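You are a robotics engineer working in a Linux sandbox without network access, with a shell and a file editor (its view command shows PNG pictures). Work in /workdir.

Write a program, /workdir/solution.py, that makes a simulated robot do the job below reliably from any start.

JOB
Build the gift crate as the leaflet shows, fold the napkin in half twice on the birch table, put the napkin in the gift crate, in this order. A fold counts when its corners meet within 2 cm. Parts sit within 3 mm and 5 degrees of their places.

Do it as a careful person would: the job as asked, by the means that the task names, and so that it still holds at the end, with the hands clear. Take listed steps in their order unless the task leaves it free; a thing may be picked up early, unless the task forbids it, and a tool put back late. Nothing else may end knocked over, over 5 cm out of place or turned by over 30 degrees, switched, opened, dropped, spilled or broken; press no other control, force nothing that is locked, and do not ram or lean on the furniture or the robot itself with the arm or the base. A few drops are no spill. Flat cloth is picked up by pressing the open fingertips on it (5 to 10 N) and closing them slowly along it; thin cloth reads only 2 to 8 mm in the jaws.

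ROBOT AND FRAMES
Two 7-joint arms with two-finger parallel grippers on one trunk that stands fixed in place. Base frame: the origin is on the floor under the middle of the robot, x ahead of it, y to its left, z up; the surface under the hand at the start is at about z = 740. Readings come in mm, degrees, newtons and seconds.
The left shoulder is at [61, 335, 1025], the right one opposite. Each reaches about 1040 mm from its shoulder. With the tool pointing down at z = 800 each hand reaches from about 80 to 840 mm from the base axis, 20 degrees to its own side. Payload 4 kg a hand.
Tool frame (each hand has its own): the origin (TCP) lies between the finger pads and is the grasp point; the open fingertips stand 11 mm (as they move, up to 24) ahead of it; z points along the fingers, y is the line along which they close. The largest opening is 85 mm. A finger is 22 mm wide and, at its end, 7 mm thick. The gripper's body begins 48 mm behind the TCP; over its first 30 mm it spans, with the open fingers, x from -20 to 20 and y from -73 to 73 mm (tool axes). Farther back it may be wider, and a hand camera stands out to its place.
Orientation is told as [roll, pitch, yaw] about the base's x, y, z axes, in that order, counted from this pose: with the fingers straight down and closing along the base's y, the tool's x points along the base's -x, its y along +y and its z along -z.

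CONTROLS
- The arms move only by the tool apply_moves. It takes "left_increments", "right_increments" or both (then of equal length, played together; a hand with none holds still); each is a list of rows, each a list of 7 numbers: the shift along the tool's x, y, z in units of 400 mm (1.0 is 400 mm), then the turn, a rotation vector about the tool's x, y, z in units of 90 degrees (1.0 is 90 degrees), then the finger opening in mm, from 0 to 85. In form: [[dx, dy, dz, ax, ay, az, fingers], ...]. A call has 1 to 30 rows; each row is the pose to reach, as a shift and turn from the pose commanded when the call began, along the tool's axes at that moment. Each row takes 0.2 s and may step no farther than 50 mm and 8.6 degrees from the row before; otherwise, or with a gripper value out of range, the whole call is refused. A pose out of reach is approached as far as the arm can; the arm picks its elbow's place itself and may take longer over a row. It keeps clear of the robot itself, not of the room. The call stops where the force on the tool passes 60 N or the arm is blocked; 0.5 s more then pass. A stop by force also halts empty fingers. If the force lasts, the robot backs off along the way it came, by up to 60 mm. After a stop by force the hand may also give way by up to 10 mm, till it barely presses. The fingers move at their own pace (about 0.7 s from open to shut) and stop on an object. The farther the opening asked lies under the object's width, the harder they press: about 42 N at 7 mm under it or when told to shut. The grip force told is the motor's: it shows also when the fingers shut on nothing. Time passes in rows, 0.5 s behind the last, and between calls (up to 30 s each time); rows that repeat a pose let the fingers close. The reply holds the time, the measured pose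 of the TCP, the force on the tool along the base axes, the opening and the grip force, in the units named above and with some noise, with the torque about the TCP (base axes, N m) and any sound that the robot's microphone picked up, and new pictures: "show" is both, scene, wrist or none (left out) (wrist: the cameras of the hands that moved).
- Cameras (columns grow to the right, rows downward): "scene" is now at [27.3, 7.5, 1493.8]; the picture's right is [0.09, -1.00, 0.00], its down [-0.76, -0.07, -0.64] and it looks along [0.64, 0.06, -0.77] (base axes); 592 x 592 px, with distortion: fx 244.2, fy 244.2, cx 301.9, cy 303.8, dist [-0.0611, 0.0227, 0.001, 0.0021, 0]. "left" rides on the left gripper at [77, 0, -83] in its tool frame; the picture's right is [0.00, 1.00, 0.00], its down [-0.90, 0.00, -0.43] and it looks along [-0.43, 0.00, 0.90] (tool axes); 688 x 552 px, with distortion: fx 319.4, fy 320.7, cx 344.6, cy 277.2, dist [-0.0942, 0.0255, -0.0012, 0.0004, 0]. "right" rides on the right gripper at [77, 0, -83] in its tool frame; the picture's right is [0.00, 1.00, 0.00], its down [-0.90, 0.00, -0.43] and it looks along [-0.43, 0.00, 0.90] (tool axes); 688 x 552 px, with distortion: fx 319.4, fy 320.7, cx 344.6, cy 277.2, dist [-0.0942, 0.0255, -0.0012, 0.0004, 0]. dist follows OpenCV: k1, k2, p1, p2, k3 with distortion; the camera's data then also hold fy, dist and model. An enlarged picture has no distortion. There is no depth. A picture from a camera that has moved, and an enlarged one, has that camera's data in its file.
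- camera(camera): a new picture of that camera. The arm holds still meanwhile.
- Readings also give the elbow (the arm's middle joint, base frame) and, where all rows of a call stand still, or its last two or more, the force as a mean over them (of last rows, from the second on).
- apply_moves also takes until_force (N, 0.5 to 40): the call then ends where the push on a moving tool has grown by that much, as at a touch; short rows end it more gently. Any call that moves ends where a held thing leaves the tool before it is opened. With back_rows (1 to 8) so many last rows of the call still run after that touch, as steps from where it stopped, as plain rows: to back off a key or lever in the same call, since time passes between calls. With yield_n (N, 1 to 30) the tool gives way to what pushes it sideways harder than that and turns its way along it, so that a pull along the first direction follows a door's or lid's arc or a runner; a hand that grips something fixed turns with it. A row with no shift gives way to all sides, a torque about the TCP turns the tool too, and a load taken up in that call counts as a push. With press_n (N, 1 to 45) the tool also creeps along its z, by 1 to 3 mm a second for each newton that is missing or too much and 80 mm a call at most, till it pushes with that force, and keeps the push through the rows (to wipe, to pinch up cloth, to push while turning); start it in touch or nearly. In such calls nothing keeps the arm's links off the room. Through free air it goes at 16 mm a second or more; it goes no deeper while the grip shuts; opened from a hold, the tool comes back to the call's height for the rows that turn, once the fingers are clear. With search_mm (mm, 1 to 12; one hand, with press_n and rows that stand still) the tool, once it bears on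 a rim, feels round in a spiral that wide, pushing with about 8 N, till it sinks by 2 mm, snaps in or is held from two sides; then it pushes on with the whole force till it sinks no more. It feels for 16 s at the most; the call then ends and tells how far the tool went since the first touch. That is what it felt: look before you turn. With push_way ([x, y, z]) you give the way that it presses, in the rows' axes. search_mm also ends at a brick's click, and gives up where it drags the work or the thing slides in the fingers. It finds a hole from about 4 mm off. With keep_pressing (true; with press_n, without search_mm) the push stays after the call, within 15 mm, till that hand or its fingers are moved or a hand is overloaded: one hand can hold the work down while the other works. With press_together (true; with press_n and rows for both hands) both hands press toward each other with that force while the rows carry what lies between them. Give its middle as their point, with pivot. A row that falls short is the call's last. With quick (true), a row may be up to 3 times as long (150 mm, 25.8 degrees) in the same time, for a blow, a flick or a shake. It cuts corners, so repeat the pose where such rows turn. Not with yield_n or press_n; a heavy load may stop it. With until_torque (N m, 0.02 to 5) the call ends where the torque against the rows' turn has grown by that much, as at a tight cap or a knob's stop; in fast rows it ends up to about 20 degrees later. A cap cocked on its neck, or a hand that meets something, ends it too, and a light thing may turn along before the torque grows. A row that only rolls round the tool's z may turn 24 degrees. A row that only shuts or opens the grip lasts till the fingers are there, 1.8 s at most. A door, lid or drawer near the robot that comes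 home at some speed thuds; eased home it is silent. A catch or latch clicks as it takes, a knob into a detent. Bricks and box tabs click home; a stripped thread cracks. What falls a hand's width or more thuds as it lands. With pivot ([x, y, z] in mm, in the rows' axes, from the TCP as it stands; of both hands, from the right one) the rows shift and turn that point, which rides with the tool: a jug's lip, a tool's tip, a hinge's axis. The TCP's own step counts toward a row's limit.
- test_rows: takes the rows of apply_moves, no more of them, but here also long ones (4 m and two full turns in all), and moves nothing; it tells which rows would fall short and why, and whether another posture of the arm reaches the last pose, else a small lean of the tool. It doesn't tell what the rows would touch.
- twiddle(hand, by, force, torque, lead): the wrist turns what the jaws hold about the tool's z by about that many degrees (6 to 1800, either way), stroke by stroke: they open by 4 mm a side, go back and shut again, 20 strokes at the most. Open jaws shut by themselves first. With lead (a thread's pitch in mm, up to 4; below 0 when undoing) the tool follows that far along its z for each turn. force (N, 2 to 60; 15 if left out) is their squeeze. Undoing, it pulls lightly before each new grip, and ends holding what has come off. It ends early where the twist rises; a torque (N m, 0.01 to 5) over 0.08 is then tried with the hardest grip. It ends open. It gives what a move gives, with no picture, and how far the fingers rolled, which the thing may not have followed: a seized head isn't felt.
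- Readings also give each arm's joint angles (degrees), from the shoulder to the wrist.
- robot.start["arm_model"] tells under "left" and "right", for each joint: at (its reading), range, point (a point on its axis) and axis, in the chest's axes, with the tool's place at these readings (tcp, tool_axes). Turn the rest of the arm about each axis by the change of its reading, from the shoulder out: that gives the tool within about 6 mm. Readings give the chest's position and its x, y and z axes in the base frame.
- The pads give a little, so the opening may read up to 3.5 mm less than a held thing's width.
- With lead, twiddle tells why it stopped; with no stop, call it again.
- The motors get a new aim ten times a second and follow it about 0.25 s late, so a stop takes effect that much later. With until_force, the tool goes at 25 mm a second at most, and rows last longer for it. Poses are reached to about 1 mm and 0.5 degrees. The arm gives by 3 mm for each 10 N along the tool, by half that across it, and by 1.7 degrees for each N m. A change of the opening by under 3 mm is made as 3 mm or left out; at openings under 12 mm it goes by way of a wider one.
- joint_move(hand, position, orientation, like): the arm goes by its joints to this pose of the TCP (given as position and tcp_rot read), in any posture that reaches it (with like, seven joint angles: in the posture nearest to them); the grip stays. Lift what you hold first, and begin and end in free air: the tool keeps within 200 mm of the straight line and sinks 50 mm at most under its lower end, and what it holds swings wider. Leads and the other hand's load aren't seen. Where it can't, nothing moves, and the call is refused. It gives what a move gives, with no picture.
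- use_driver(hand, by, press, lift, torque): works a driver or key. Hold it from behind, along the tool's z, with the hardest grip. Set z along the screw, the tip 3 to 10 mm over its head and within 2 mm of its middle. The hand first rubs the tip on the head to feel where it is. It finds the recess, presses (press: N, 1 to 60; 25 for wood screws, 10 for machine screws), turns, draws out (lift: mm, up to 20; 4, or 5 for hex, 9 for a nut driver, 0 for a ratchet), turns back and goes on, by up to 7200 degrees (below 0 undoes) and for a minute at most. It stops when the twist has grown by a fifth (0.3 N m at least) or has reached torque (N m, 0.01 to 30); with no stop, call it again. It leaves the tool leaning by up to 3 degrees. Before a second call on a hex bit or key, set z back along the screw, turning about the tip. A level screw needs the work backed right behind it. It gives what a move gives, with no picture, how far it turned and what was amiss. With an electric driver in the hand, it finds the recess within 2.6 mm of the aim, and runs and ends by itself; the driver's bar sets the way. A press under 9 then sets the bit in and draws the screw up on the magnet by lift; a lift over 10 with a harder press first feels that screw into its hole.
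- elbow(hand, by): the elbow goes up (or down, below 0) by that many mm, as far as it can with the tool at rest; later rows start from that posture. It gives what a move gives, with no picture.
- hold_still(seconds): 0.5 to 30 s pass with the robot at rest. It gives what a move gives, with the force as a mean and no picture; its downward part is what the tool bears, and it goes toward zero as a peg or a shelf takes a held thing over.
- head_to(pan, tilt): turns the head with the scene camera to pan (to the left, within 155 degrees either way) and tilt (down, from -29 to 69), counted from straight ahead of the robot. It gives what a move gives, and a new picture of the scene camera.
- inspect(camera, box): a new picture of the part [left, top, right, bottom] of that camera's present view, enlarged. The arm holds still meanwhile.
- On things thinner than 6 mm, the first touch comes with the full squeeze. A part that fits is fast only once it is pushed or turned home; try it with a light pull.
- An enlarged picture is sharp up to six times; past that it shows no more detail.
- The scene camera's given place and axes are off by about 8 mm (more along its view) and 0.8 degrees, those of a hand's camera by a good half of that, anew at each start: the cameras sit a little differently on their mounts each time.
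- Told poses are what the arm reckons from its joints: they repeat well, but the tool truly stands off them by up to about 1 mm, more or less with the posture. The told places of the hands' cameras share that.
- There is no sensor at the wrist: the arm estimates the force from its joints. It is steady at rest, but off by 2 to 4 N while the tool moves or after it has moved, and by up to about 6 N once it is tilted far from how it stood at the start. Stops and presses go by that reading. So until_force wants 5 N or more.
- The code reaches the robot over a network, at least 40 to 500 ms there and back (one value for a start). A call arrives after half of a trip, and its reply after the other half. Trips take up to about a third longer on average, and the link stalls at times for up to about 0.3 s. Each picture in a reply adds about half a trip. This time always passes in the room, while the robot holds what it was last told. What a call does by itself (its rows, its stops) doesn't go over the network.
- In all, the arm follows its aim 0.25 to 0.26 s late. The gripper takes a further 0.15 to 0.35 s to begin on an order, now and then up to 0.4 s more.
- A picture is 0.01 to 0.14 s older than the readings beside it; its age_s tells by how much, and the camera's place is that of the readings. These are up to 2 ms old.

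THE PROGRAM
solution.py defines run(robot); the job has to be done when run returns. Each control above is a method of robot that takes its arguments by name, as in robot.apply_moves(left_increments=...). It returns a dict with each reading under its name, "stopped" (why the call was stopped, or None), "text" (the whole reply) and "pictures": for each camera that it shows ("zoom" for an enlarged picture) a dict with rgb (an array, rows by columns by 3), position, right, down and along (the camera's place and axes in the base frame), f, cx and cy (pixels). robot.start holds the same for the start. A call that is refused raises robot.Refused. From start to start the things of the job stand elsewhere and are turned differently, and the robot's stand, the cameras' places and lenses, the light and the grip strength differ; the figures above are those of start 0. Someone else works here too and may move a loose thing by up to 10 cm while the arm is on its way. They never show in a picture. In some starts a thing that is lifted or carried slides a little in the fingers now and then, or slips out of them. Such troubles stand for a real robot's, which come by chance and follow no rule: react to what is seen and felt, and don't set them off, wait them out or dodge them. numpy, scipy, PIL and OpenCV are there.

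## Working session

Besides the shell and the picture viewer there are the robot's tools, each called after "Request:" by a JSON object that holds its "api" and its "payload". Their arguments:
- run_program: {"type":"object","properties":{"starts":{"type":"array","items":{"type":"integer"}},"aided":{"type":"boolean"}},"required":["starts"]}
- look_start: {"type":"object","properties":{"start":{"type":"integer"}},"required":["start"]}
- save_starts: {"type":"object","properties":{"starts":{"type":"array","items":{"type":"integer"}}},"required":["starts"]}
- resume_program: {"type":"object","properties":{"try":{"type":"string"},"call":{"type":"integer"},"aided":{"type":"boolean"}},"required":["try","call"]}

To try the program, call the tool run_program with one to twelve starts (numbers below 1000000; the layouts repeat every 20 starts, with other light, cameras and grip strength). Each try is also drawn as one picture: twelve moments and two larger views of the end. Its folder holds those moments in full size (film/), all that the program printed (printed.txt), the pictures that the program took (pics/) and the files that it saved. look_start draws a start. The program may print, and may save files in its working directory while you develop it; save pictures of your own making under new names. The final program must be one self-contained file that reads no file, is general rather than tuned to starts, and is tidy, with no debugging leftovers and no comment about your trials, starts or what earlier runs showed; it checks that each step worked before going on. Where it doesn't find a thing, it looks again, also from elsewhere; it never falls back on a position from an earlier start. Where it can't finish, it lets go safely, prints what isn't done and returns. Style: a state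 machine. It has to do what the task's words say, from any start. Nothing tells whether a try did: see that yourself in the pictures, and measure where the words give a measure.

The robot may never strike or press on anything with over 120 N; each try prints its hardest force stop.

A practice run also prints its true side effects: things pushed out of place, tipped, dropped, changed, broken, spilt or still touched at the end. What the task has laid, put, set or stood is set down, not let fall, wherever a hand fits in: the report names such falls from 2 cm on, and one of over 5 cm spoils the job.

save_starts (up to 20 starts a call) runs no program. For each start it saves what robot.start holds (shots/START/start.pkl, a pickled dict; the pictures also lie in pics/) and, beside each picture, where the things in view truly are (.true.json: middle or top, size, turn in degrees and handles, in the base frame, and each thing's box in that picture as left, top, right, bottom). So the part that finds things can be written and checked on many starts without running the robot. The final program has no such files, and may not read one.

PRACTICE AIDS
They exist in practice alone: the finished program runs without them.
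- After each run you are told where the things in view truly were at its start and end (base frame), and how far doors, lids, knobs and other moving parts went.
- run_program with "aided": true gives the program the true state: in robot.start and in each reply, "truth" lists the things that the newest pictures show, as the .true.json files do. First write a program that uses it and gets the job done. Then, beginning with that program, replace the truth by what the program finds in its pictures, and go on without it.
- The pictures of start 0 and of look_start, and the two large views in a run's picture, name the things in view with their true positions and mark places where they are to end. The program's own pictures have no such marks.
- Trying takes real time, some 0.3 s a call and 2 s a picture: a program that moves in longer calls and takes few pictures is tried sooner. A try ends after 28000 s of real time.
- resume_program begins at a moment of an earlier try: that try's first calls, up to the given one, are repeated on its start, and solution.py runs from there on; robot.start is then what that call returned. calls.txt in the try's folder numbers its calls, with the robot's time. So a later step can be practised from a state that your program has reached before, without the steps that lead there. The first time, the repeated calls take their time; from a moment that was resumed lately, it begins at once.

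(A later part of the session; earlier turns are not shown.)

```bash
cd /workdir; cat src/a_core.py src/z_run.py; cat dev/mk dev/full dev/fold dev/rs dev/sub.py
```

```text
"""Builds the gift crate, folds the napkin twice on the table and lays it in the crate.

Lengths are in mm and angles in degrees, in the base frame unless said otherwise.
"""
import collections
import itertools

import cv2
import numpy as np
from scipy import ndimage, optimize, stats
from scipy.spatial.transform import Rotation

UP = np.array([0.0, 0.0, 1.0])
TOOL_DOWN = np.diag([-1.0, 1.0, -1.0])
BIRCH_TINTS = np.array([0.13, -0.26])


class Trouble(Exception):
    """The job cannot be carried on."""


class Interrupted(Exception):
    """A move through free air was stopped: the hand met something or lost what it held."""


# ---------------------------------------------------------------- geometry

def unit(v):
    v = np.asarray(v, float)
    return v / np.linalg.norm(v, axis=-1, keepdims=True)


def dist(a, b):
    return float(np.linalg.norm(np.asarray(a, float) - np.asarray(b, float)))


def heading(yaw):
    return np.array([np.cos(np.radians(yaw)), np.sin(np.radians(yaw)), 0.0])


def yaw_of(v):
    return float(np.degrees(np.arctan2(v[1], v[0])))


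def nearest_turn(angle, to, period=360.0):
    """The angle, give or take whole periods, that lies nearest to another."""
    return to + (angle - to + period / 2) % period - period / 2


def at_height(p, z):
    return np.array([p[0], p[1], z], float)


def turn(axis, angle):
    return Rotation.from_rotvec(unit(axis) * angle, degrees=True).as_matrix()


def tool_axes(yaw, lean=0.0):
    """Fingers down and turned by yaw; a lean above 0 tips the hand toward its camera's side."""
    return turn(UP, yaw) @ turn([0, 1, 0], -lean) @ TOOL_DOWN


def fingertip_reach(opening):
    """How far the fingertips stand ahead of the TCP."""
    return float(np.interp(opening, [0, 14, 26, 40, 60, 85], [24.0, 24.4, 23.9, 22.4, 18.8, 11.0]))


# ---------------------------------------------------------------- pictures

class View:
    """A picture with its camera, set right by the mount's error (shift, rotation vector) and the colour cast."""

    def __init__(self, picture, mount=np.zeros(6), cast=np.zeros(2)):
        self.picture, self.cast = picture, cast
        self.rgb = np.asarray(picture["rgb"])
        self.height, self.width = self.rgb.shape[:2]
        self.set_mount(mount)
        self.focal = np.array([picture["f"], picture.get("fy", picture["f"])], float)
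        self.centre = np.array([picture["cx"], picture["cy"]], float) - 0.5
        self.distortion = np.array(picture.get("dist", np.zeros(5)), float)
        self.smooth = cv2.GaussianBlur(self.rgb.astype(np.float32), (0, 0), 0.8)

    def set_mount(self, mount):
        told = np.column_stack([self.picture[k] for k in ("right", "down", "along")])
        self.position = np.asarray(self.picture["position"], float) + told @ mount[:3]
        self.axes = told @ Rotation.from_rotvec(mount[3:], degrees=True).as_matrix()

    def _distort(self, x, y):
        k1, k2, p1, p2, k3 = self.distortion
        r2 = x * x + y * y
        gain = 1 + r2 * (k1 + r2 * (k2 + r2 * k3))
        return (x * gain + 2 * p1 * x * y + p2 * (r2 + 2 * x * x),
                y * gain + p1 * (r2 + 2 * y * y) + 2 * p2 * x * y)

    def project(self, points):
        local = (np.asarray(points, float) - self.position) @ self.axes
        depth = np.maximum(local[..., 2], 1.0)
        x, y = self._distort(np.clip(local[..., 0] / depth, -9, 9), np.clip(local[..., 1] / depth, -9, 9))
        return np.stack([x, y], -1) * self.focal + self.centre

    def ray(self, pixels):
        seen = (np.asarray(pixels, float) - self.centre) / self.focal
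        ideal = seen.copy()
        for _ in range(12):
            ideal += seen - np.stack(self._distort(ideal[..., 0], ideal[..., 1]), -1)
        return unit(np.concatenate([ideal, np.ones_like(ideal[..., :1])], -1) @ self.axes.T)

    def on_level(self, pixels, z):
        rays = self.ray(pixels)
        return self.position + rays * ((z - self.position[2]) / rays[..., 2:])

    def shows(self, points, margin=2):
        px = self.project(points)
        return ((px[..., 0] >= margin) & (px[..., 0] < self.width - margin)
                & (px[..., 1] >= margin) & (px[..., 1] < self.height - margin))

    def mm_per_pixel(self, point):
        return dist(point, self.position) / self.focal[0]

    def colours(self, points):
        return sample(self.smooth, self.project(points))

    def tints(self, points):
        """Red and blue against green, as log ratios: shade hardly changes them."""
        colours = self.colours(points)
        red, green, blue = np.moveaxis(np.log(colours + 8.0), -1, 0)
        cut_off = 0.12 * ramp(colours[..., 0], 235, 252) * ramp(red - green, 0.1, 0.25)
        return red - green + cut_off - self.cast[0], blue - green - self.cast[1]

    def outline_fit(self, points, tangents, shifts, faint):
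        """How well (up to 1) a model outline lies on the picture's edges, for each shift in pixels.

        faint is the relative step in colour per pixel that counts as half an edge.
        """
        pixels = self.project(points)
        along = unit(self.project(points + 0.1 * tangents) - pixels)
        at = pixels + shifts[..., None, :]
        level = np.linalg.norm(sample(self.smooth, at), axis=-1) + 20
        edge, clutter = (np.linalg.norm(sample(self.smooth, at + d / 2) - sample(self.smooth, at - d / 2), axis=-1)
                         for d in (along[:, ::-1] * [1, -1], along))
        return ((edge - clutter) / (edge + clutter + faint * level)).mean(-1)


def square_of_shifts(span, step):
    steps = np.arange(-span, span + step / 2, step)
    return np.stack(np.meshgrid(steps, steps, indexing="ij"), -1)


def sample(image, pixels):
    shape = pixels.shape[:-1]
    flat = pixels.astype(np.float32).reshape(-1, 2)
    flat = np.pad(flat, ((0, -len(flat) % 1024), (0, 0))).reshape(-1, 1024, 2)
    found = cv2.remap(image, flat, None, cv2.INTER_LINEAR, borderMode=cv2.BORDER_REPLICATE)
    return found.reshape(-1, *image.shape[2:])[:int(np.prod(shape))].reshape(*shape, *image.shape[2:])


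def ramp(values, zero, one):
    return np.clip((values - zero) / (one - zero), 0, 1)


class Grid:
    """A level raster in space: rows run along x, columns along y."""

    def __init__(self, low, high, z, step):
        self.low, self.z, self.step = np.array(low[:2], float), z, step
        x, y = np.meshgrid(np.arange(low[0], high[0], step), np.arange(low[1], high[1], step), indexing="ij")
        self.points = np.stack([x, y, np.full_like(x, z, dtype=float)], -1)
        self.shape = x.shape

    def point(self, cells):
        xy = self.low + np.asarray(cells, float) * self.step
        return np.concatenate([xy, np.full_like(xy[..., :1], self.z)], -1)

    def cell(self, points):
        return (np.asarray(points, float)[..., :2] - self.low) / self.step

    def read(self, image, points):
        return ndimage.map_coordinates(image, np.moveaxis(self.cell(points), -1, 0), order=1)


def colour_cast(view, bare):
    """The tints that a camera gives to white, judged by the table round a bare spot."""
    return view.cast + np.median(view.tints(Grid(bare - 75, bare + 75, bare[2], 5).points), (1, 2)) - BIRCH_TINTS


def peak(scores):
    """Place of the highest score in a 2D array, between its cells."""
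    best = np.array(np.unravel_index(np.argmax(scores), scores.shape))
    place = best.astype(float)
    for axis, step in enumerate(np.eye(2, dtype=int)):
        if 0 < best[axis] < scores.shape[axis] - 1:
            a, b, c = (scores[tuple(best + k * step)] for k in (-1, 0, 1))
            place[axis] += 0.5 * (a - c) / min(a - 2 * b + c, -1e-9)
    return place


# ---------------------------------------------------------------- arms

class Hand:
    """One arm with its gripper and camera. A pose is a pair: the TCP's position and the tool's axes."""

    def __init__(self, robot, side):
        self.robot, self.side = robot, side
        self.sign = 1 if side == "left" else -1
        self.shoulder = np.array(robot.start["arm_model"][side]["point"][1]) + robot.start["chest position"]
        self.mount, self.cast = np.zeros(6), np.zeros(2)
        self.note(robot.start)
        self.opening = min(self.width, 85.0)

    def note(self, reply):
        self.position = np.array(reply[self.side + "_position"], float)
        self.axes = Rotation.from_euler("xyz", reply[self.side + "_tcp_rot"], degrees=True).as_matrix() @ TOOL_DOWN
        self.width = reply[self.side + "_grip_width"]
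        self.joints = reply[self.side + "_joint angles"]
        self.stopped = reply["stopped"]
        self.reply = reply

    @property
    def pose(self):
        return self.position, self.axes

    @property
    def tip(self):
        return self.position + self.axes[:, 2] * fingertip_reach(self.opening)

    def wrist_yaw(self, axes):
        """Yaw, counted within the range that this arm's wrist turns through."""
        return nearest_turn(yaw_of(axes[:, 1]) - 90, 140 * self.sign)

    def reaches(self, position, axes):
        wrist = position - 309.5 * axes[:, 2]
        bend = self.sign * (self.wrist_yaw(axes) - yaw_of(wrist - self.shoulder))
        return 256 < dist(wrist, self.shoulder) < 720 and 5 < bend < 325

    def within_reach(self, point, axes, ahead=24.0):
        """The pose with this point so far ahead of the TCP, leaning and turned as far as the arm needs it."""
        bend = self.sign * (self.wrist_yaw(axes) - yaw_of(point - self.shoulder))
        axes = turn(UP, self.sign * (np.clip(bend, 8, 322) - bend)) @ axes
        hinge = np.cross(UP, self.shoulder - point)
        for lean in sorted(np.arange(-55, 56), key=abs):
            leaning = turn(hinge, lean) @ axes
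            if 265 < dist(point - (309.5 + ahead) * leaning[:, 2], self.shoulder) < 712:
                return point - ahead * leaning[:, 2], leaning
        raise Trouble("a place is out of reach")

    def passable(self, position, axes):
        """The pose, raised if the arm cannot fold so far, and drawn in if it cannot stretch so far."""
        wrist = position - 309.5 * axes[:, 2] - self.shoulder
        out = np.linalg.norm(wrist[:2])
        if np.linalg.norm(wrist) < 255:
            position = position + UP * (np.sqrt(255 ** 2 - out ** 2) - wrist[2])
        elif np.linalg.norm(wrist) > 722:
            position = position - unit(at_height(wrist, 0)) * (out - np.sqrt(722 ** 2 - wrist[2] ** 2))
        return position, axes

    def way(self, start, end):
        """The straight way between two poses, as a function of its share, and the angle turned on it."""
        spin = self.wrist_yaw(end[1]) - self.wrist_yaw(start[1])
        rest = Rotation.from_matrix(start[1].T @ turn(UP, -spin) @ end[1]).as_rotvec(degrees=True)

        def pose_at(share):
            return (start[0] + (end[0] - start[0]) * share,
                    turn(UP, spin * share) @ start[1] @ Rotation.from_rotvec(rest * share, degrees=True).as_matrix())

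        return pose_at, abs(spin) + np.linalg.norm(rest)

    def path(self, stops, step=40.0, swing=8.0):
        """Poses along straight ways from here through the stops; the wrist turns as its range allows."""
        poses = [self.pose]
        for stop in stops:
            pose_at, angle = self.way(poses[-1], stop)
            count = int(np.ceil(max(dist(stop[0], poses[-1][0]) / step, angle / swing) - 1e-3))
            poses += [pose_at(share) for share in np.linspace(0, 1, count + 1)[1:]]
        return poses[1:] or poses

    def row(self, pose):
        shift = self.axes.T @ (pose[0] - self.position) / 400
        spin = Rotation.from_matrix(self.axes.T @ pose[1]).as_rotvec(degrees=True) / 90
        return [float(v) for v in (*shift, *spin, self.opening)]

    def command(self, poses, **options):
        self.note(self.robot.apply_moves(**{self.side + "_increments": [self.row(pose) for pose in poses]}, **options))

    def go(self, *stops, opening=None, step=40.0):
        """Through free air by way of the stops."""
        if opening is not None:
            self.opening = opening
        poses = [self.passable(*pose) for pose in self.path(stops, step)]
        while poses:
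            chunk, poses = poses[:14], poses[14:]
            self.command(self.path(chunk, 49.0, 8.5)[:30])
            if self.stopped:
                raise Interrupted(self.stopped)
            if dist(self.position, chunk[-1][0]) > 12 or dist(self.axes, chunk[-1][1]) > 0.15:
                raise Interrupted("the arm fell short")

    def feel(self, position, axes, force=6.0, step=2.5):
        """Slowly toward a pose, until the hand meets something. Tells whether it did."""
        self.command(self.path([(position, axes)], max(step, dist(position, self.position) / 30)), until_force=force)
        return bool(self.stopped)

    def settle(self, position, axes):
        """Small corrections until the pose is met closely."""
        for _ in range(4):
            off = np.degrees(Rotation.from_matrix(self.axes.T @ axes).magnitude())
            if dist(self.position[:2], position[:2]) + 1.8 * off < 0.7 and abs(self.position[2] - position[2]) < 1.5:
                break
            self.go((position, axes))

    def rise(self, z, step=40.0):
        if self.position[2] < z - 3:
            self.go((at_height(self.position, z), self.axes), step=step)

    def grip(self, opening):
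        self.opening = opening
        self.command([self.pose] * 3)

    def take_posture(self, position, yaw):
        """Goes to a pose with the elbow up and out, and the wrist's range centred as planned."""
        bearing = yaw_of(position - self.shoulder) * self.sign
        like = [-bearing - 20, 25, -30, 95, 15, 62, float(np.clip(165 + bearing - self.sign * yaw, -170, 170))]
        self.note(self.robot.joint_move(hand=self.side, position=[float(v) for v in position],
                                        orientation=[0.0, 0.0, float(nearest_turn(yaw, 0))], like=like))

    def look(self):
        return View(_seen(self.robot.camera(camera=self.side))["pictures"][self.side], self.mount, self.cast)

    def look_closer(self, view, points, margin):
        """An enlarged picture round the points, with a margin in pixels."""
        pixels, size = view.project(points), np.array([view.width, view.height], float)
        low, high = pixels.min(0) - margin, pixels.max(0) + margin
        half = size / 2 * np.clip(((high - low) / size).max(), 1 / 6, 1)
        middle = np.clip((low + high) / 2, half, size - half)
        box = [int(round(v)) for v in (*(middle - half), *(middle + half))]
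        return View(self.robot.inspect(camera=self.side, box=box)["pictures"]["zoom"], self.mount, self.cast)


def command_all(poses, **options):
    """Plays the poses of one or both hands, given by hand, in one call."""
    robot = next(iter(poses)).robot
    reply = robot.apply_moves(**{hand.side + "_increments": [hand.row(pose) for pose in own]
                                 for hand, own in poses.items()}, **options)
    for hand in poses:
        hand.note(reply)
    return reply["stopped"]


def go_together(hands, stops, step):
    """Moves the hands in step; each stop holds a pose for each of them."""
    stops = list(stops)
    while stops:
        poses, last = {hand: [] for hand in hands}, [hand.pose for hand in hands]
        while stops:
            ways = [hand.way(start, end) for hand, start, end in zip(hands, last, stops[0])]
            count = int(np.ceil(max(max(dist(start[0], end[0]) / step, angle / 7, 0.1)
                                    for start, end, (_, angle) in zip(last, stops[0], ways))))
            shares = np.linspace(0, 1, count + 1)[1:31 - len(poses[hands[0]])]
            for hand, (pose_at, _) in zip(hands, ways):
                poses[hand] += [pose_at(share) for share in shares]
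            if len(shares) < count:
                break
            last = stops.pop(0)
        if command_all(poses):
            raise Interrupted(hands[0].stopped)
        if any(dist(hand.position, poses[hand][-1][0]) > 12 for hand in hands):
            raise Interrupted("an arm fell short")


# ---------------------------------------------------------------- the job

class Work:
    """The hands, and what is known of the table and the things on it."""

    def __init__(self, robot):
        self.robot = robot
        self.left, self.right = Hand(robot, "left"), Hand(robot, "right")
        self.table_z = 740.0
        self.stand = self.crate = None
        self.built = len(LEAFLET)
        self.progress = "nothing is built"
        self.visits = collections.Counter()

    def note_progress(self, text):
        self.progress = text
        self.visits.clear()
        dbg('==', text, self.right.reply['time_s'])

    def travel(self, hand, pose, lowest, opening=None, balls=HAND_BALLS):
        """To a pose, no lower than given on the way. Goes round the leaflet, and makes wide turns in the open."""
        start, end = ((at_height(p, max(p[2], lowest)), axes) for p, axes in (hand.pose, pose))
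        spin = abs(hand.wrist_yaw(end[1]) - hand.wrist_yaw(start[1]))
        stops = [start, end]
        if dist(start[0][:2], end[0][:2]) < 5 and hand.position[2] > pose[0][2] and dist(start[1], end[1]) < 0.1:
            stops = []
        elif self.stand:
            if spin > 60 and min(dist(p[:2], hand.shoulder[:2]) for p in (start[0], end[0])) < 320:
                open_spot = self.stand.in_front(np.array([450.0, end[0][1], max(start[0][2], end[0][2])]))
                stops = [start, (open_spot, start[1]), (open_spot, end[1]), end]
            gaps = [self.stand.gap_to_hand(*way, balls) for way in [start] + hand.path(stops, 15)]
            if min(gaps) < min(20, gaps[0] - 2, gaps[-1] - 2):
                stops[1:1] = [(self.stand.in_front(start[0]), start[1])]
                stops[-1:-1] = [(self.stand.in_front(end[0]), end[1])]
        hand.go(*stops, pose, opening=opening)

    def measure_crate(self, hand, view, guess, built, reach, pegs=(0, 1, 2, 3)):
        """Takes the crate's pose from its pegs, enlarging them if they are faint. Tells whether they showed."""
        crate, fits = fit_crate([view], guess, built, reach, pegs)
        dbg('crate', crate.middle, round(crate.yaw, 2), fits)
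        if np.median(fits) < 0.3 or (len(pegs) == 2 and fits.min() < 0.3):
            zooms = [hand.look_closer(view, np.array([foot, foot + UP * PEG_HEIGHT]), 60)
                     for foot in guess.pegs()[list(pegs)]]
            crate, fits = fit_crate(zooms, guess, built, reach, pegs)
            dbg('crate zoom', crate.middle, round(crate.yaw, 2), fits)
            if np.sort(fits)[len(pegs) // 4] < 0.22:
                return False
        self.crate = crate
        return True

    def locate_crate(self, hand, built, about_yaw, views=()):
        """Measures the crate from above; where it is not as last seen, looks for it. Returns the last picture."""
        stations = itertools.chain(views, STATIONS[1:] + STATIONS[:1])
        guess, reach = self.crate, 4
        while True:
            if guess:
                yaw = nearest_turn(guess.yaw, about_yaw, 90)
                self.travel(hand, (guess.middle + UP * 180, tool_axes(yaw)), self.table_z + CARRY_HEIGHT,
                            min(hand.opening, SLAT_OPENING))
                view = hand.look()
                if self.measure_crate(hand, view, guess, built, reach):
                    return view
            view = next(stations, None)
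            if view is None:
                raise Trouble("the crate was not found")
            if not isinstance(view, View):
                self.travel(hand, (np.array(view) + UP * self.table_z, tool_axes(-90)), self.table_z + CARRY_HEIGHT)
                view = hand.look()
            grid = Grid((200, -500), (720, 280), self.table_z + BASE_HEIGHT, 2.5)
            guess, fit = find_crate(view, grid, built, self.crate.yaw if self.crate else 0.0)
            dbg('find crate', guess.middle, guess.yaw, fit)
            guess, reach = (guess if fit > 0.25 else None), 10

    def reset_arm(self, hand):
        """Lifts a hand clear of everything, and brings its arm into the working posture on its own side."""
        height = self.table_z + 320
        for z in np.arange(hand.position[2], height, 60.0) + 60:
            hand.command(hand.path([hand.passable(at_height(hand.position, min(z, height)), hand.axes)], 20)[:30])
        home = np.array([440, 380 * hand.sign, height])
        try:
            hand.take_posture(home, 90 * hand.sign)
        except self.robot.Refused:
            hand.command(hand.path([(home, hand.axes)], 40)[:30])
            hand.take_posture(home, 90 * hand.sign)

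    def keep_posture(self, hand):
        """An elbow creeps inward from move to move; this brings it out again before the arm gets stuck."""
        if hand.joints[2] > 8:
            self.reset_arm(hand)

    def make_ready(self):
        """Brings the left hand out of the way and the right arm into its working posture."""
        self.left.rise(1060)
        self.left.go((np.array([400, 420, 1080.0]), tool_axes(40)))
        self.reset_arm(self.right)
        return Builder(self, Folder(self).get_to_know).get_to_know

    def recover(self):
        return self.make_ready

    def let_go_safely(self):
        """Sets down what the hands hold, opens them and lifts them."""
        holding = [hand for hand in (self.left, self.right) if hand.opening == 0 and hand.width > LEAST_PINCH]
        for hand in holding * 3:
            if not hand.stopped:
                hand.feel(hand.position - UP * np.clip(hand.tip[2] - self.table_z - 4, 0, 120), hand.axes)
        for hand in holding:
            hand.grip(SLAT_OPENING)
        for hand in (self.left, self.right):
            hand.command(hand.path([raised(hand.pose, max(0.0, self.table_z + 130 - hand.position[2]))], 20))


def run(robot):
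    work = Work(robot)
    state = work.make_ready
    try:
        while state:
            work.visits[state.__name__] += 1
            if work.visits[state.__name__] > 8:
                raise Trouble(f"{state.__name__} keeps failing")
            try:
                dbg('-', state.__name__)
                state = state()
            except (Interrupted, robot.Refused) as why:
                dbg('INTERRUPTED', why, st(work.right))
                state = state.__self__.recover
        print("The crate is built and the folded napkin lies in it.")
    except Trouble as trouble:
        dbg('TROUBLE', trouble)
        work.let_go_safely()
        print(f"Not finished: {trouble}; {work.progress}.")
# usage: mk eN [run to restore from]
cd /workdir; cat src/*.py dev/util.py dev/$1.py > solution.py
if [ -n "$2" ]; then python3 - $2 >> solution.py <<'F'
import sys
exec(open('dev/off.py').read())
out={}
for r in sys.argv[1].split(','):
    s=run_start(r); c=tcrate(s); k=tstand(s); L=open(f'runs/{r}/log.txt').read()
    e=re.search(r'edges (.*)',L); t=re.search(r'\ntray \[(.*?)\] (\S+)',L)
    out[r]=dict(mountR=run_mount(r).tolist(),castR=[float(x) for x in re.findall(r'\[([^\]]*)\]',[l for l in L.split('\n') if l.startswith('mount [')][0])[-1].split()] if '\nmount [' in '\n'+L else [0.05,-0.1],crate=(c.middle.tolist(),c.yaw),stand=(k.corner.tolist(),yaw_of(k.axes[:,0])),mount=logvec(r,'mount L').tolist() if 'mount L' in L else None,cast=logvec(r,'cast').tolist() if e else None,
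      edges=[float(x) for x in e.group(1).split()] if e else None,tray=([float(x) for x in t.group(1).split()],float(t.group(2))) if t else None)
print('SAVED=',list(out.values()))
F
fi
python3 -c "import solution"
# usage: full "ORDER=..; VARS=.." ; full program, module constants overridden by layout
cd /workdir; (cat dev/layouts.py; cat <<'F'
_run=run
def run(robot):
    c=thing(robot.start,'gift crate') or thing(robot.camera(camera='scene'),'gift crate')
    k=min(LAYOUTS,key=lambda s:dist(LAYOUTS[s]['crate'][0][:2],c['centre'][:2]))
    V=VARS[(ORDER.index(k) if k in ORDER else 0)%len(VARS)]; globals().update(V); dbg('VAR',k,V)
    _run(robot)
F
echo "$1") > dev/evar.py; bash dev/mk evar
# usage: fold "ORDER=..; VARS=.." ; napkin part only (no building), constants overridden by layout
cd /workdir; (cat dev/layouts.py dev/lib38.py; cat <<'G'
def run(robot):
    w,f=quick(robot); k=w.layout
    V=VARS[(ORDER.index(k) if k in ORDER else 0)%len(VARS)]; globals().update(V); dbg('VAR',k,V)
    w.locate_crate=lambda *a: None
    drive(w,f.get_to_know)
G
echo "$1") > dev/evar.py; bash dev/mk evar
# usage: rs eN runs "assignments"
cd /workdir; (cat dev/layouts.py dev/lib38.py $(ls dev/lib5*.py) dev/$1.py; echo "$3") > dev/evar.py; bash dev/mk evar $2
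def sub(path, old, new):
    s=open(path).read(); assert s.count(old)==1,(path,old,s.count(old)); open(path,'w').write(s.replace(old,new))
def between(path, a, b, new):
    s=open(path).read(); i=s.index(a); j=s.index(b,i) if b else len(s); assert s.count(a)==1,a; open(path,'w').write(s[:i]+new+s[j:])
A,B,C,D,Fb,G,Z=['src/'+n+'.py' for n in 'a_core b_slats c_crate d_cloth f_build g_fold z_run'.split()]
```

```bash
cd /workdir; cat src/d_cloth.py; cat dev/lib38.py; cat keep/calib_pegs.py; cat dev/util.py
```

```text
# ---------------------------------------------------------------- seeing the napkin

FIELD, STRIPE = 32.5, 7.5       # the check has 8 by 8 yellow fields and white stripes; two stripes are hems
HALF_SIDE = 152.0               # of the napkin as it lies on the table
TRAY_SIZE, TRAY_HEIGHT = np.array([170.0, 200.0]), 16.0


def yellow(view, points):
    """How surely (0 to 1) the points show the napkin's yellow fields."""
    red, blue = view.tints(points)
    return ramp(blue, -0.38, -0.6) * ramp(red, 0.55, 0.45) * view.shows(points)


def table_edge(view, inside, outward, length):
    """How far outward from a point on the table its edge lies: the sharpest drop in brightness."""
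    steps = np.arange(0, length, 1.0)
    points = inside + steps[:, None, None] * outward + np.arange(-70, 70, 4.0)[:, None] * np.cross(UP, outward)
    green = view.colours(points)[..., 1]
    drops = np.median((green[:-6] - green[6:]) * view.shows(points[6:]), 1)
    return float(steps[np.argmax(ndimage.gaussian_filter1d(drops, 1.5))] + 3)


class Tray:
    def __init__(self, middle, yaw):
        self.middle, self.yaw = np.array(middle, float), float(yaw)

    def gap_to(self, points):
        """From the rim outward; below 0 inside."""
        beyond = abs((np.asarray(points) - self.middle) @ turn(UP, self.yaw))[..., :2] - TRAY_SIZE / 2
        return np.linalg.norm(np.maximum(beyond, 0), axis=-1) + np.minimum(beyond.max(-1), 0)


def find_tray(view, about, reach):
    """The tray, full or empty, by its rim against the wood, and the fit (up to 1)."""
    grid = Grid(about - reach - 150, about + reach + 150, about[2], 1.5)
    blue = view.tints(grid.points)[1]
    wood = ramp(blue, -0.06, -0.16) * ramp(blue, -0.62, -0.5) * view.shows(grid.points)
    other = (1 - wood) * view.shows(grid.points)
    shares = np.linspace(-0.8, 0.8, 14)[:, None]
    near = np.linalg.norm(grid.points - about, axis=-1) <= reach
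    best = (-1.0, None)
    for yaw in np.arange(-45, 45, 1.5):
        outward = np.repeat([heading(yaw + side)[:2] for side in range(0, 360, 90)], len(shares), 0)
        rim = (outward @ turn(UP, yaw)[:2, :2] + np.tile(shares, (4, 1)) * (outward @ turn(UP, yaw - 90)[:2, :2]))
        rim = rim * TRAY_SIZE / 2 @ turn(UP, -yaw)[:2, :2]
        fits = near * (slid_mean(other, (rim - 2.5 * outward) / grid.step)
                       + slid_mean(wood, (rim + 3.5 * outward) / grid.step) - 1)
        if fits.max() > best[0]:
            best = (float(fits.max()), Tray(grid.point(peak(fits)), yaw))
    return best[1], best[0]


class Cloth:
    """The napkin in a picture, taken to lie level. The outline runs round its yellow fields."""

    def __init__(self, view, grid, allowed):
        self.view, self.grid = view, grid
        self.yellow = yellow(view, grid.points) * allowed
        fields = ndimage.binary_opening(self.yellow > 0.5, iterations=2).astype(np.uint8)
        disc = cv2.getStructuringElement(cv2.MORPH_ELLIPSE, (int(24 / grid.step) | 1,) * 2)
        joined = cv2.morphologyEx(fields, cv2.MORPH_CLOSE, disc, borderValue=0)
        contours = cv2.findContours(joined, cv2.RETR_EXTERNAL, cv2.CHAIN_APPROX_NONE)[0]
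        contour = max(contours, key=cv2.contourArea, default=np.zeros((1, 1, 2), np.int32))
        self.mask = cv2.fillPoly(np.zeros_like(fields), [contour], 1) > 0
        self.depth = (ndimage.distance_transform_edt(self.mask) - ndimage.distance_transform_edt(~self.mask)) * grid.step
        self.area = self.mask.sum() * grid.step ** 2
        self.middle = grid.points[self.mask].mean(0)
        self.yaw = self.weave()
        self.ahead, self.aside = heading(self.yaw), heading(self.yaw + 90)
        _, _, boxes, middles = cv2.connectedComponentsWithStats(fields * self.mask, connectivity=4)
        sizes = boxes[:, cv2.CC_STAT_AREA] * (grid.step / FIELD) ** 2
        self.fields = self.lattice(grid.point(middles[(sizes > 0.5) & (sizes < 1.3), ::-1]))
        self.count = int(np.isfinite(self.fields[..., 0]).sum())

    def weave(self):
        """The yaw, within 45 degrees of 0, along which the stripes run."""
        along_x, along_y = np.gradient(ndimage.gaussian_filter(self.yellow, 2 / self.grid.step))
        slopes = (along_x + 1j * along_y)[self.mask]
        return float(np.degrees(np.angle((slopes ** 4 / (abs(slopes) ** 2 + 1e-9)).sum())) / 4)

    def lattice(self, middles):
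        """The fields' middles in rows (away from the robot) and columns (to its left); NaN where none fits in."""
        best = {}
        for first in np.argsort(np.linalg.norm(middles - self.middle, axis=1))[:6]:
            found, queue = {(0, 0): first}, [(0, 0)]
            for row, column in queue:
                for more_rows, more_columns in ((1, 0), (-1, 0), (0, 1), (0, -1)):
                    cell = (row + more_rows, column + more_columns)
                    expected = middles[found[row, column]] + 38 * (more_rows * self.ahead + more_columns * self.aside)
                    gaps = np.linalg.norm(middles - expected, axis=1)
                    if cell not in found and gaps.min() < 11 and gaps.argmin() not in found.values():
                        found[cell] = gaps.argmin()
                        queue.append(cell)
            best = max(best, found, key=len)
        fields = np.full((41, 41, 3), np.nan)
        for (row, column), k in best.items():
            fields[row + 20, column + 20] = middles[k]
        seen = np.isfinite(fields[..., 0])
        return fields[seen.sum(1) >= 3][:, seen.sum(0) >= 2]

    def farthest(self, yaw, inset, least_x=0.0):
        """Of the points that lie so far inside the outline, the farthest in a direction."""
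        points = self.grid.points[self.depth >= min(inset, self.depth.max())]
        points = points[points[:, 0] >= min(least_x, points[:, 0].max())]
        return points[np.argmax(points @ heading(yaw))]

    def profile(self, image, point, way, steps, half_width):
        """An image's values along a strip, row by row."""
        aside = np.linspace(-half_width, half_width, 9)[:, None, None] * np.cross(UP, way)
        return self.grid.read(image.astype(np.float32), point + aside + steps[:, None] * way)

    def border(self, point, outward, half_width=14.0):
        """Where the outline lies, seen from a point in the given direction."""
        steps = np.arange(-60, 340, 0.5)
        inside = self.profile(self.mask, point, outward, steps, half_width) > 0.5
        return point + outward * np.percentile(np.where(inside, steps, steps[0]).max(1), 65)

    def size(self, way):
        return dist(self.border(self.middle, way, 40), self.border(self.middle, -way, 40))

    def stripe(self, point, across, reach=19.0):
        """The middle of the white stripe that lies nearest to a point, across the given direction."""
        steps = np.arange(-reach - 6, reach + 6, 0.5)
        white = 1 - np.median(self.profile(self.yellow, point, across, steps, 11), 0)
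        rough = steps[np.argmax(ndimage.gaussian_filter1d(white, 5) * (abs(steps) <= reach))]
        return point + across * np.average(steps, weights=white * (abs(steps - rough) < 7) + 1e-9)

    def to_hem(self, way):
        """Of a direction and its opposite, the one in which the napkin ends with a white stripe."""
        def whiteness(outward):
            starts = self.middle + np.linspace(-0.3, 0.3, 9)[:, None] * np.cross(UP, way) * self.size(np.cross(UP, way))
            edges = np.array([self.border(start, outward, 5) for start in starts])
            return np.median(self.view.tints(edges + outward * 5)[1] - self.view.tints(edges + outward * 14)[1])

        dbg('hem', way, whiteness(way), whiteness(-way))
        return max((way, -way), key=whiteness)

    def still_shows_in(self, view):
        """Whether the napkin lies where it did, as far as another picture shows."""
        points, depth = self.grid.points[::3, ::3], self.depth[::3, ::3]
        brightness, blue = view.colours(points)[..., 0], view.tints(points)[1]
        clear = view.shows(points) & (unit(view.position - points)[..., 2] > 0.6) & (depth > -50)
        clear &= brightness > 0.45 * np.percentile(np.append(brightness[clear], 0), 90)
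        wood = np.percentile(np.append(blue[clear & (depth < -14)], -0.2), 70)
        bare = ndimage.binary_opening(clear & (blue > wood - 0.07), np.ones((6, 6))) & (depth > 10)
        stray = ndimage.binary_opening(clear & (yellow(view, points) > 0.5), np.ones((3, 3))) & (depth < -14)
        dbg('still', bare.sum(), stray.sum())
        return bare.sum() + stray.sum() < 25
def layout(robot):
    c=thing(robot.start,'gift crate') or thing(robot.camera(camera='scene'),'gift crate')
    return min(LAYOUTS,key=lambda s:dist(LAYOUTS[s]['crate'][0][:2],c['centre'][:2]))
def quick(robot,fresh=True):
    w=Work(robot); w.built=0; L,R=w.left,w.right
    if fresh:
        L.rise(1060); L.go((np.array([400, 420, 1080.0]), tool_axes(40)))
        R.rise(1060); R.take_posture(np.array([450, -380, 1060.0]), -90)
    w.layout=layout(robot) if fresh else int(LAY); S=LAYOUTS[w.layout]; w.crate=Crate(*S['crate']); w.stand=Stand(*S['stand']); f=Folder(w)
    f.near_edge,f.left_edge=S['edges']; f.tray=Tray(*S['tray']); crate_end=w.crate.pegs()[:,1].max()+20; f.lane=max(crate_end+215,min(f.left_edge-285,335))
    if fresh: L.take_posture(f.over_table(430,300,320),90)
    return w,f
def scratch(body,fresh=True):
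    def run(robot):
        w,f=quick(robot,fresh)
        try: body(w,f,robot)
        except (Interrupted,Trouble) as e:
            dbg('int',e); [dbg('int',st(h),h.reply[h.side+'_elbow']) for h in f.hands]
            for h in f.hands: dbg('int',[l for l in h.reply['text'].split('\n') if 'row' in l])
            for h in f.hands: h.look()
    return run
def snatch2(f,at,turned,opening,height,to):
    left=f.left; robot=f.work.robot
    ahead, aside = heading(f.tray.yaw), heading(f.tray.yaw + 90)
    crest = f.tray.middle + ahead * at[0] + aside * at[1]
    axes = tool_axes(f.tray.yaw + turned)
    pose = left.within_reach(at_height(crest, f.work.table_z + height),axes)
    f.travel(left, raised(pose, 70), opening); left.go(pose, step=12); left.opening = 0.0
    left.note(robot.apply_moves(left_increments=[[0.0] * 6 + [float(w)] for w in (*range(opening-8,15,-8), 0, 0, 0)]))
    dbg('snatch',at,left.width,left.tip.round(),tc(robot))
    x=f.near_edge+to[0]; y=f.lane+to[1]
    f.pull(f.over_table(*crest[:2],45),f.over_table(*(crest-ahead*70)[:2],35),f.over_table(x,y,25),f.over_table(x,y,5))
    f.let_go(left,opening=40); dbg('pulled',x,y,tc(robot))
def calibrate_on_pegs(views, crate, built=0):
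    """A camera's mount error, from pictures of a crate whose pose is about known, and the pegs' fit in the poorest."""
    values = np.zeros(10)
    for reach in (14, 4, 2):
        seen = [fit_crate([view], crate, built, reach, range(4)) for view in views]
        pixels = [view.project(found.pegs() + UP * PEG_HEIGHT) for view, (found, _) in zip(views, seen)]

        def errors(values):
            tips = Crate(crate.middle + values[6:9], crate.yaw + values[9]).pegs() + UP * PEG_HEIGHT
            for view in views:
                view.set_mount(values[:6])
            missed = [view.project(tips) - found for view, found in zip(views, pixels)]
            return np.concatenate([np.ravel(missed), values / [10, 10, 10, 1, 1, 1, 4, 4, 3, 1]])

        values = optimize.least_squares(errors, values, loss="cauchy", f_scale=reach / 2).x
        dbg('pegs', values, np.std(errors(values)[:-10]))
    return values[:6], min(fits.mean() for _, fits in seen)


def thing(r,name):
    for t in r.get('truth',[]):
        if t['name']==name and 'centre' in t: return t
def nap(r):
    t=thing(r,'napkin')
    return None if t is None else (np.array(t['own_corners']).astype(int).tolist(),t['top_z'],t['lies_open'])
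def dbg(*a):
    with open('log.txt','a') as f: print(*a,file=f)
def st(h): return f"t={h.reply['time_s']} {h.side} p={h.position} rot={h.reply[h.side+'_tcp_rot']} F={h.reply[h.side+'_ft_force']} w={h.width} q={np.round(h.joints).astype(int).tolist()} stop={h.stopped and h.stopped[:90]}"
np.set_printoptions(precision=2,suppress=True,linewidth=200)
def tc(robot):
    if 'truth' not in robot.start: return ''
    _seen(robot.camera(camera='scene')); return tl()
LAST={}
def _seen(r):
    LAST['r']=r; return r
def tl():
    t=thing(LAST['r'],'napkin')
    if t is None: return 'unseen'
    C=np.array(t['own_corners']); return f"T{C.round().astype(int).tolist()} d03={dist(C[0],C[3]):.0f} d12={dist(C[1],C[2]):.0f} all={max(dist(a,b) for a in C for b in C):.0f}"
def drive(work,state):
    try:
        while state:
            work.visits[state.__name__] += 1
            if work.visits[state.__name__] > 8: raise Trouble(f"{state.__name__} keeps failing")
            try:
                dbg('-', state.__name__); state = state()
            except Interrupted as why:
                dbg('INTERRUPTED', why); state = state.__self__.recover
    except Trouble as trouble:
        dbg('TROUBLE',trouble)
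def restore(robot,built=0):
    w=Work(robot); w.built=built
    c=thing(robot.camera(camera='scene'),'gift crate')
    S=min(SAVED,key=lambda s:dist(s['crate'][0][:2],c['centre'][:2])) if c else SAVED[0]
    w.crate=Crate(*S['crate']); w.stand=Stand(*S['stand']); f=Folder(w)
    if S['mount']:
        w.left.mount=np.array(S['mount']); w.left.cast=np.array(S['cast']); f.near_edge,f.left_edge,f.lane=S['edges']; f.tray=Tray(*S['tray'])
        w.right.mount=np.array(S['mountR']); w.right.cast=np.array(S['castR']); dbg('mount',w.right.mount,w.right.cast)
        dbg('mount L',w.left.mount); dbg('cast',w.left.cast); dbg('edges',*S['edges']); dbg('tray',f.tray.middle,f.tray.yaw)
    return w,f
def spy(robot,P,half=90):
    v=View(robot.camera(camera='scene')['pictures']['scene'])
    u,w=v.project(np.array(P,float)); u=np.clip(u,half,592-half); w=np.clip(w,half,592-half)
    robot.inspect(camera='scene',box=[int(u-half),int(w-half),int(u+half),int(w+half)])
def shake(carry,v,n=2,hold=2):
    rows=[]
    for k in range(n):
        for sg in (1,-1): rows+=[carry.poses(carry.stop+np.r_[np.array(v)*sg,0,0,0])]*hold
    rows+=[carry.poses(carry.stop)]*4
    s=command_all(dict(zip(carry.hands,zip(*rows))),quick=True); dbg('shake',v,hold,s,[h.width for h in carry.hands],tc(carry.hands[0].robot))
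def corners(robot): return np.array(thing(robot.camera(camera='scene'),'napkin')['own_corners'],float)
def unpinch(f,hands,opening,press=5):
    rows=[[0.0]*6+[float(x)] for x in (0,0,*np.arange(12,opening+1,3),opening,opening)]
    r=f.work.robot.apply_moves(**{h.side+'_increments':rows for h in hands},**({'press_n':press} if press else {}))
    for h in hands: h.note(r); h.opening=opening
def mark(robot,name): dbg('MARK',name,robot.hold_still(seconds=0.5)['time_s'])
def ts(robot,slat):
    if 'truth' not in robot.start or slat is None: return ''
    T=[t for t in LAST['r'].get('truth',[]) if t['name']==slat.colour+' slat']
    if not T: return 'unseen'
    t=min(T,key=lambda t:dist(t['centre'],slat.middle)); e=(slat.middle-UP*4.5-t['centre'])@slat.axes()
    return f"ERR {e.round(1)} dyaw {nearest_turn(yaw_of(slat.along)-t['yaw'],0,180):.1f} tilt {np.degrees(slat.along[2]):.0f}/{t['tilt']} z{t['foot_top_z']}"
```

```bash
cd /workdir; cat dev/t24.py; python3 dev/t24.py 2>&1 | tail -60
```

```text
import glob,re,ast,numpy as np
for p in sorted(glob.glob('runs/1[2-9]?_*/log.txt')):
    if p[5:8]=='131': continue
    L=open(p).read().split('\n'); C=None
    for i,l in enumerate(L):
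        if l.startswith('survey') and 'T[[' in l: C=np.array(ast.literal_eval(re.search(r'T(\[\[.*?\]\])',l).group(1)),float)
        if l.startswith('pinch at'): P=np.array(ast.literal_eval(l[9:]))
        if l.startswith('pinch [') and any(m.startswith('pinch at') for m in L[i-4:i]):
            seq=[re.search(r'\[(\d\.\d), (\d\.\d)\]',l).groups()]
            for m in L[i+1:i+8]:
                g=re.search(r'\] \[(\d\.\d), (\d\.\d)\]',m)
                if m.startswith('carried') and g: seq.append(g.groups())
            a=(C[0]+C[3])[:2]/2; b=(C[1]+C[2])[:2]/2; u=(a-b)/np.linalg.norm(a-b); v=np.array([u[1],-u[0]])
            print(p[5:8],p[14:17],f'inset {(a-P[0])@u:.0f} {(P[1]-b)@u:.0f} ahead {(P[0]-a)@v:.0f} {(P[1]-b)@v:.0f} len {np.linalg.norm(C[0]-C[3]):.0f} {np.linalg.norm(C[1]-C[2]):.0f}',' '.join('/'.join(s) for s in seq[:3]))
122 233 inset 20 17 ahead -12 -5 len 285 314 1.6/2.4 1.6/1.6 1.6/1.6
122 235 inset 17 16 ahead -25 -8 len 266 313 1.9/1.9 1.9/1.9 1.9/1.9
122 236 inset 15 15 ahead -25 -5 len 268 315 1.9/1.1
122 236 inset 22 17 ahead -3 -5 len 312 316 1.9/1.5 1.9/0.7 1.9/0.7
122 237 inset 25 14 ahead 2 -4 len 317 316 2.0/2.3 2.0/2.0 2.0/2.0
122 238 inset 19 15 ahead -16 -6 len 275 316 2.0/2.0 2.0/2.0 2.0/2.0
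122 239 inset 21 17 ahead -2 -5 len 309 315 2.1/2.3 2.1/2.3 2.1/2.3
122 242 inset 19 16 ahead -16 -4 len 278 317 2.1/2.1 2.1/2.1 2.1/2.1
122 243 inset 20 15 ahead -16 -5 len 278 315 2.0/2.0 2.0/2.0 2.0/2.0
134 280 inset 19 17 ahead 1 -5 len 311 316 2.0/2.4 2.0/2.0 2.0/2.0
134 281 inset 21 17 ahead -1 -4 len 314 318 2.0/2.0 2.0/2.0 2.0/2.0
134 282 inset 16 17 ahead -19 -5 len 275 316 2.0/1.6 2.0/1.6 2.0/1.6
134 283 inset 20 14 ahead -15 -6 len 277 313 2.1/1.6 2.1/1.6 2.1/1.6
134 284 inset 19 8 ahead -37 -12 len 231 306 1.7/2.9 1.7/1.9 1.7/1.9
134 285 inset 18 11 ahead -42 -7 len 223 317 1.7/2.4 1.7/1.9 1.7/1.9
134 286 inset 22 13 ahead -35 -6 len 236 318 1.9/2.5 1.9/1.2 1.9/1.2
134 286 inset 24 14 ahead -21 -5 len 264 318 1.9/1.9 1.9/1.9 1.9/1.9
134 288 inset 18 15 ahead -16 -5 len 279 318 2.0/2.0 2.0/2.0 2.0/2.0
134 289 inset 21 16 ahead -0 -4 len 313 315 2.3/2.1 2.3/2.1 2.3/2.1
134 290 inset 19 17 ahead -29 -6 len 252 314 1.7/1.9 1.7/1.9 1.7/1.9
134 291 inset 19 15 ahead -17 -5 len 277 315 2.4/2.4 2.4/2.4 2.4/2.4
136 287 inset 20 13 ahead -33 -6 len 240 317 2.4/2.4 2.4/2.4 2.4/2.4
136 292 inset 23 15 ahead -0 -6 len 312 317 1.5/1.5 1.5/1.2
136 294 inset 23 15 ahead -11 -4 len 284 315 1.9/1.9 1.9/1.9 1.9/1.9
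136 298 inset 23 17 ahead -26 -8 len 249 315 1.9/4.3 1.9/1.6 1.9/1.6
136 299 inset 19 16 ahead -15 -5 len 277 317 2.1/3.8 2.1/2.1 2.1/2.1
136 300 inset 20 16 ahead 2 -5 len 313 316 2.1/4.0 2.1/2.1 2.1/2.1
136 302 inset 21 15 ahead -12 -3 len 285 316 2.0/2.0 2.0/2.0 2.0/2.0
136 303 inset 22 14 ahead 0 -5 len 314 319 1.9/0.0
136 303 inset 24 17 ahead -0 -5 len 315 317 1.9/2.4 1.9/2.4 1.9/2.4
```

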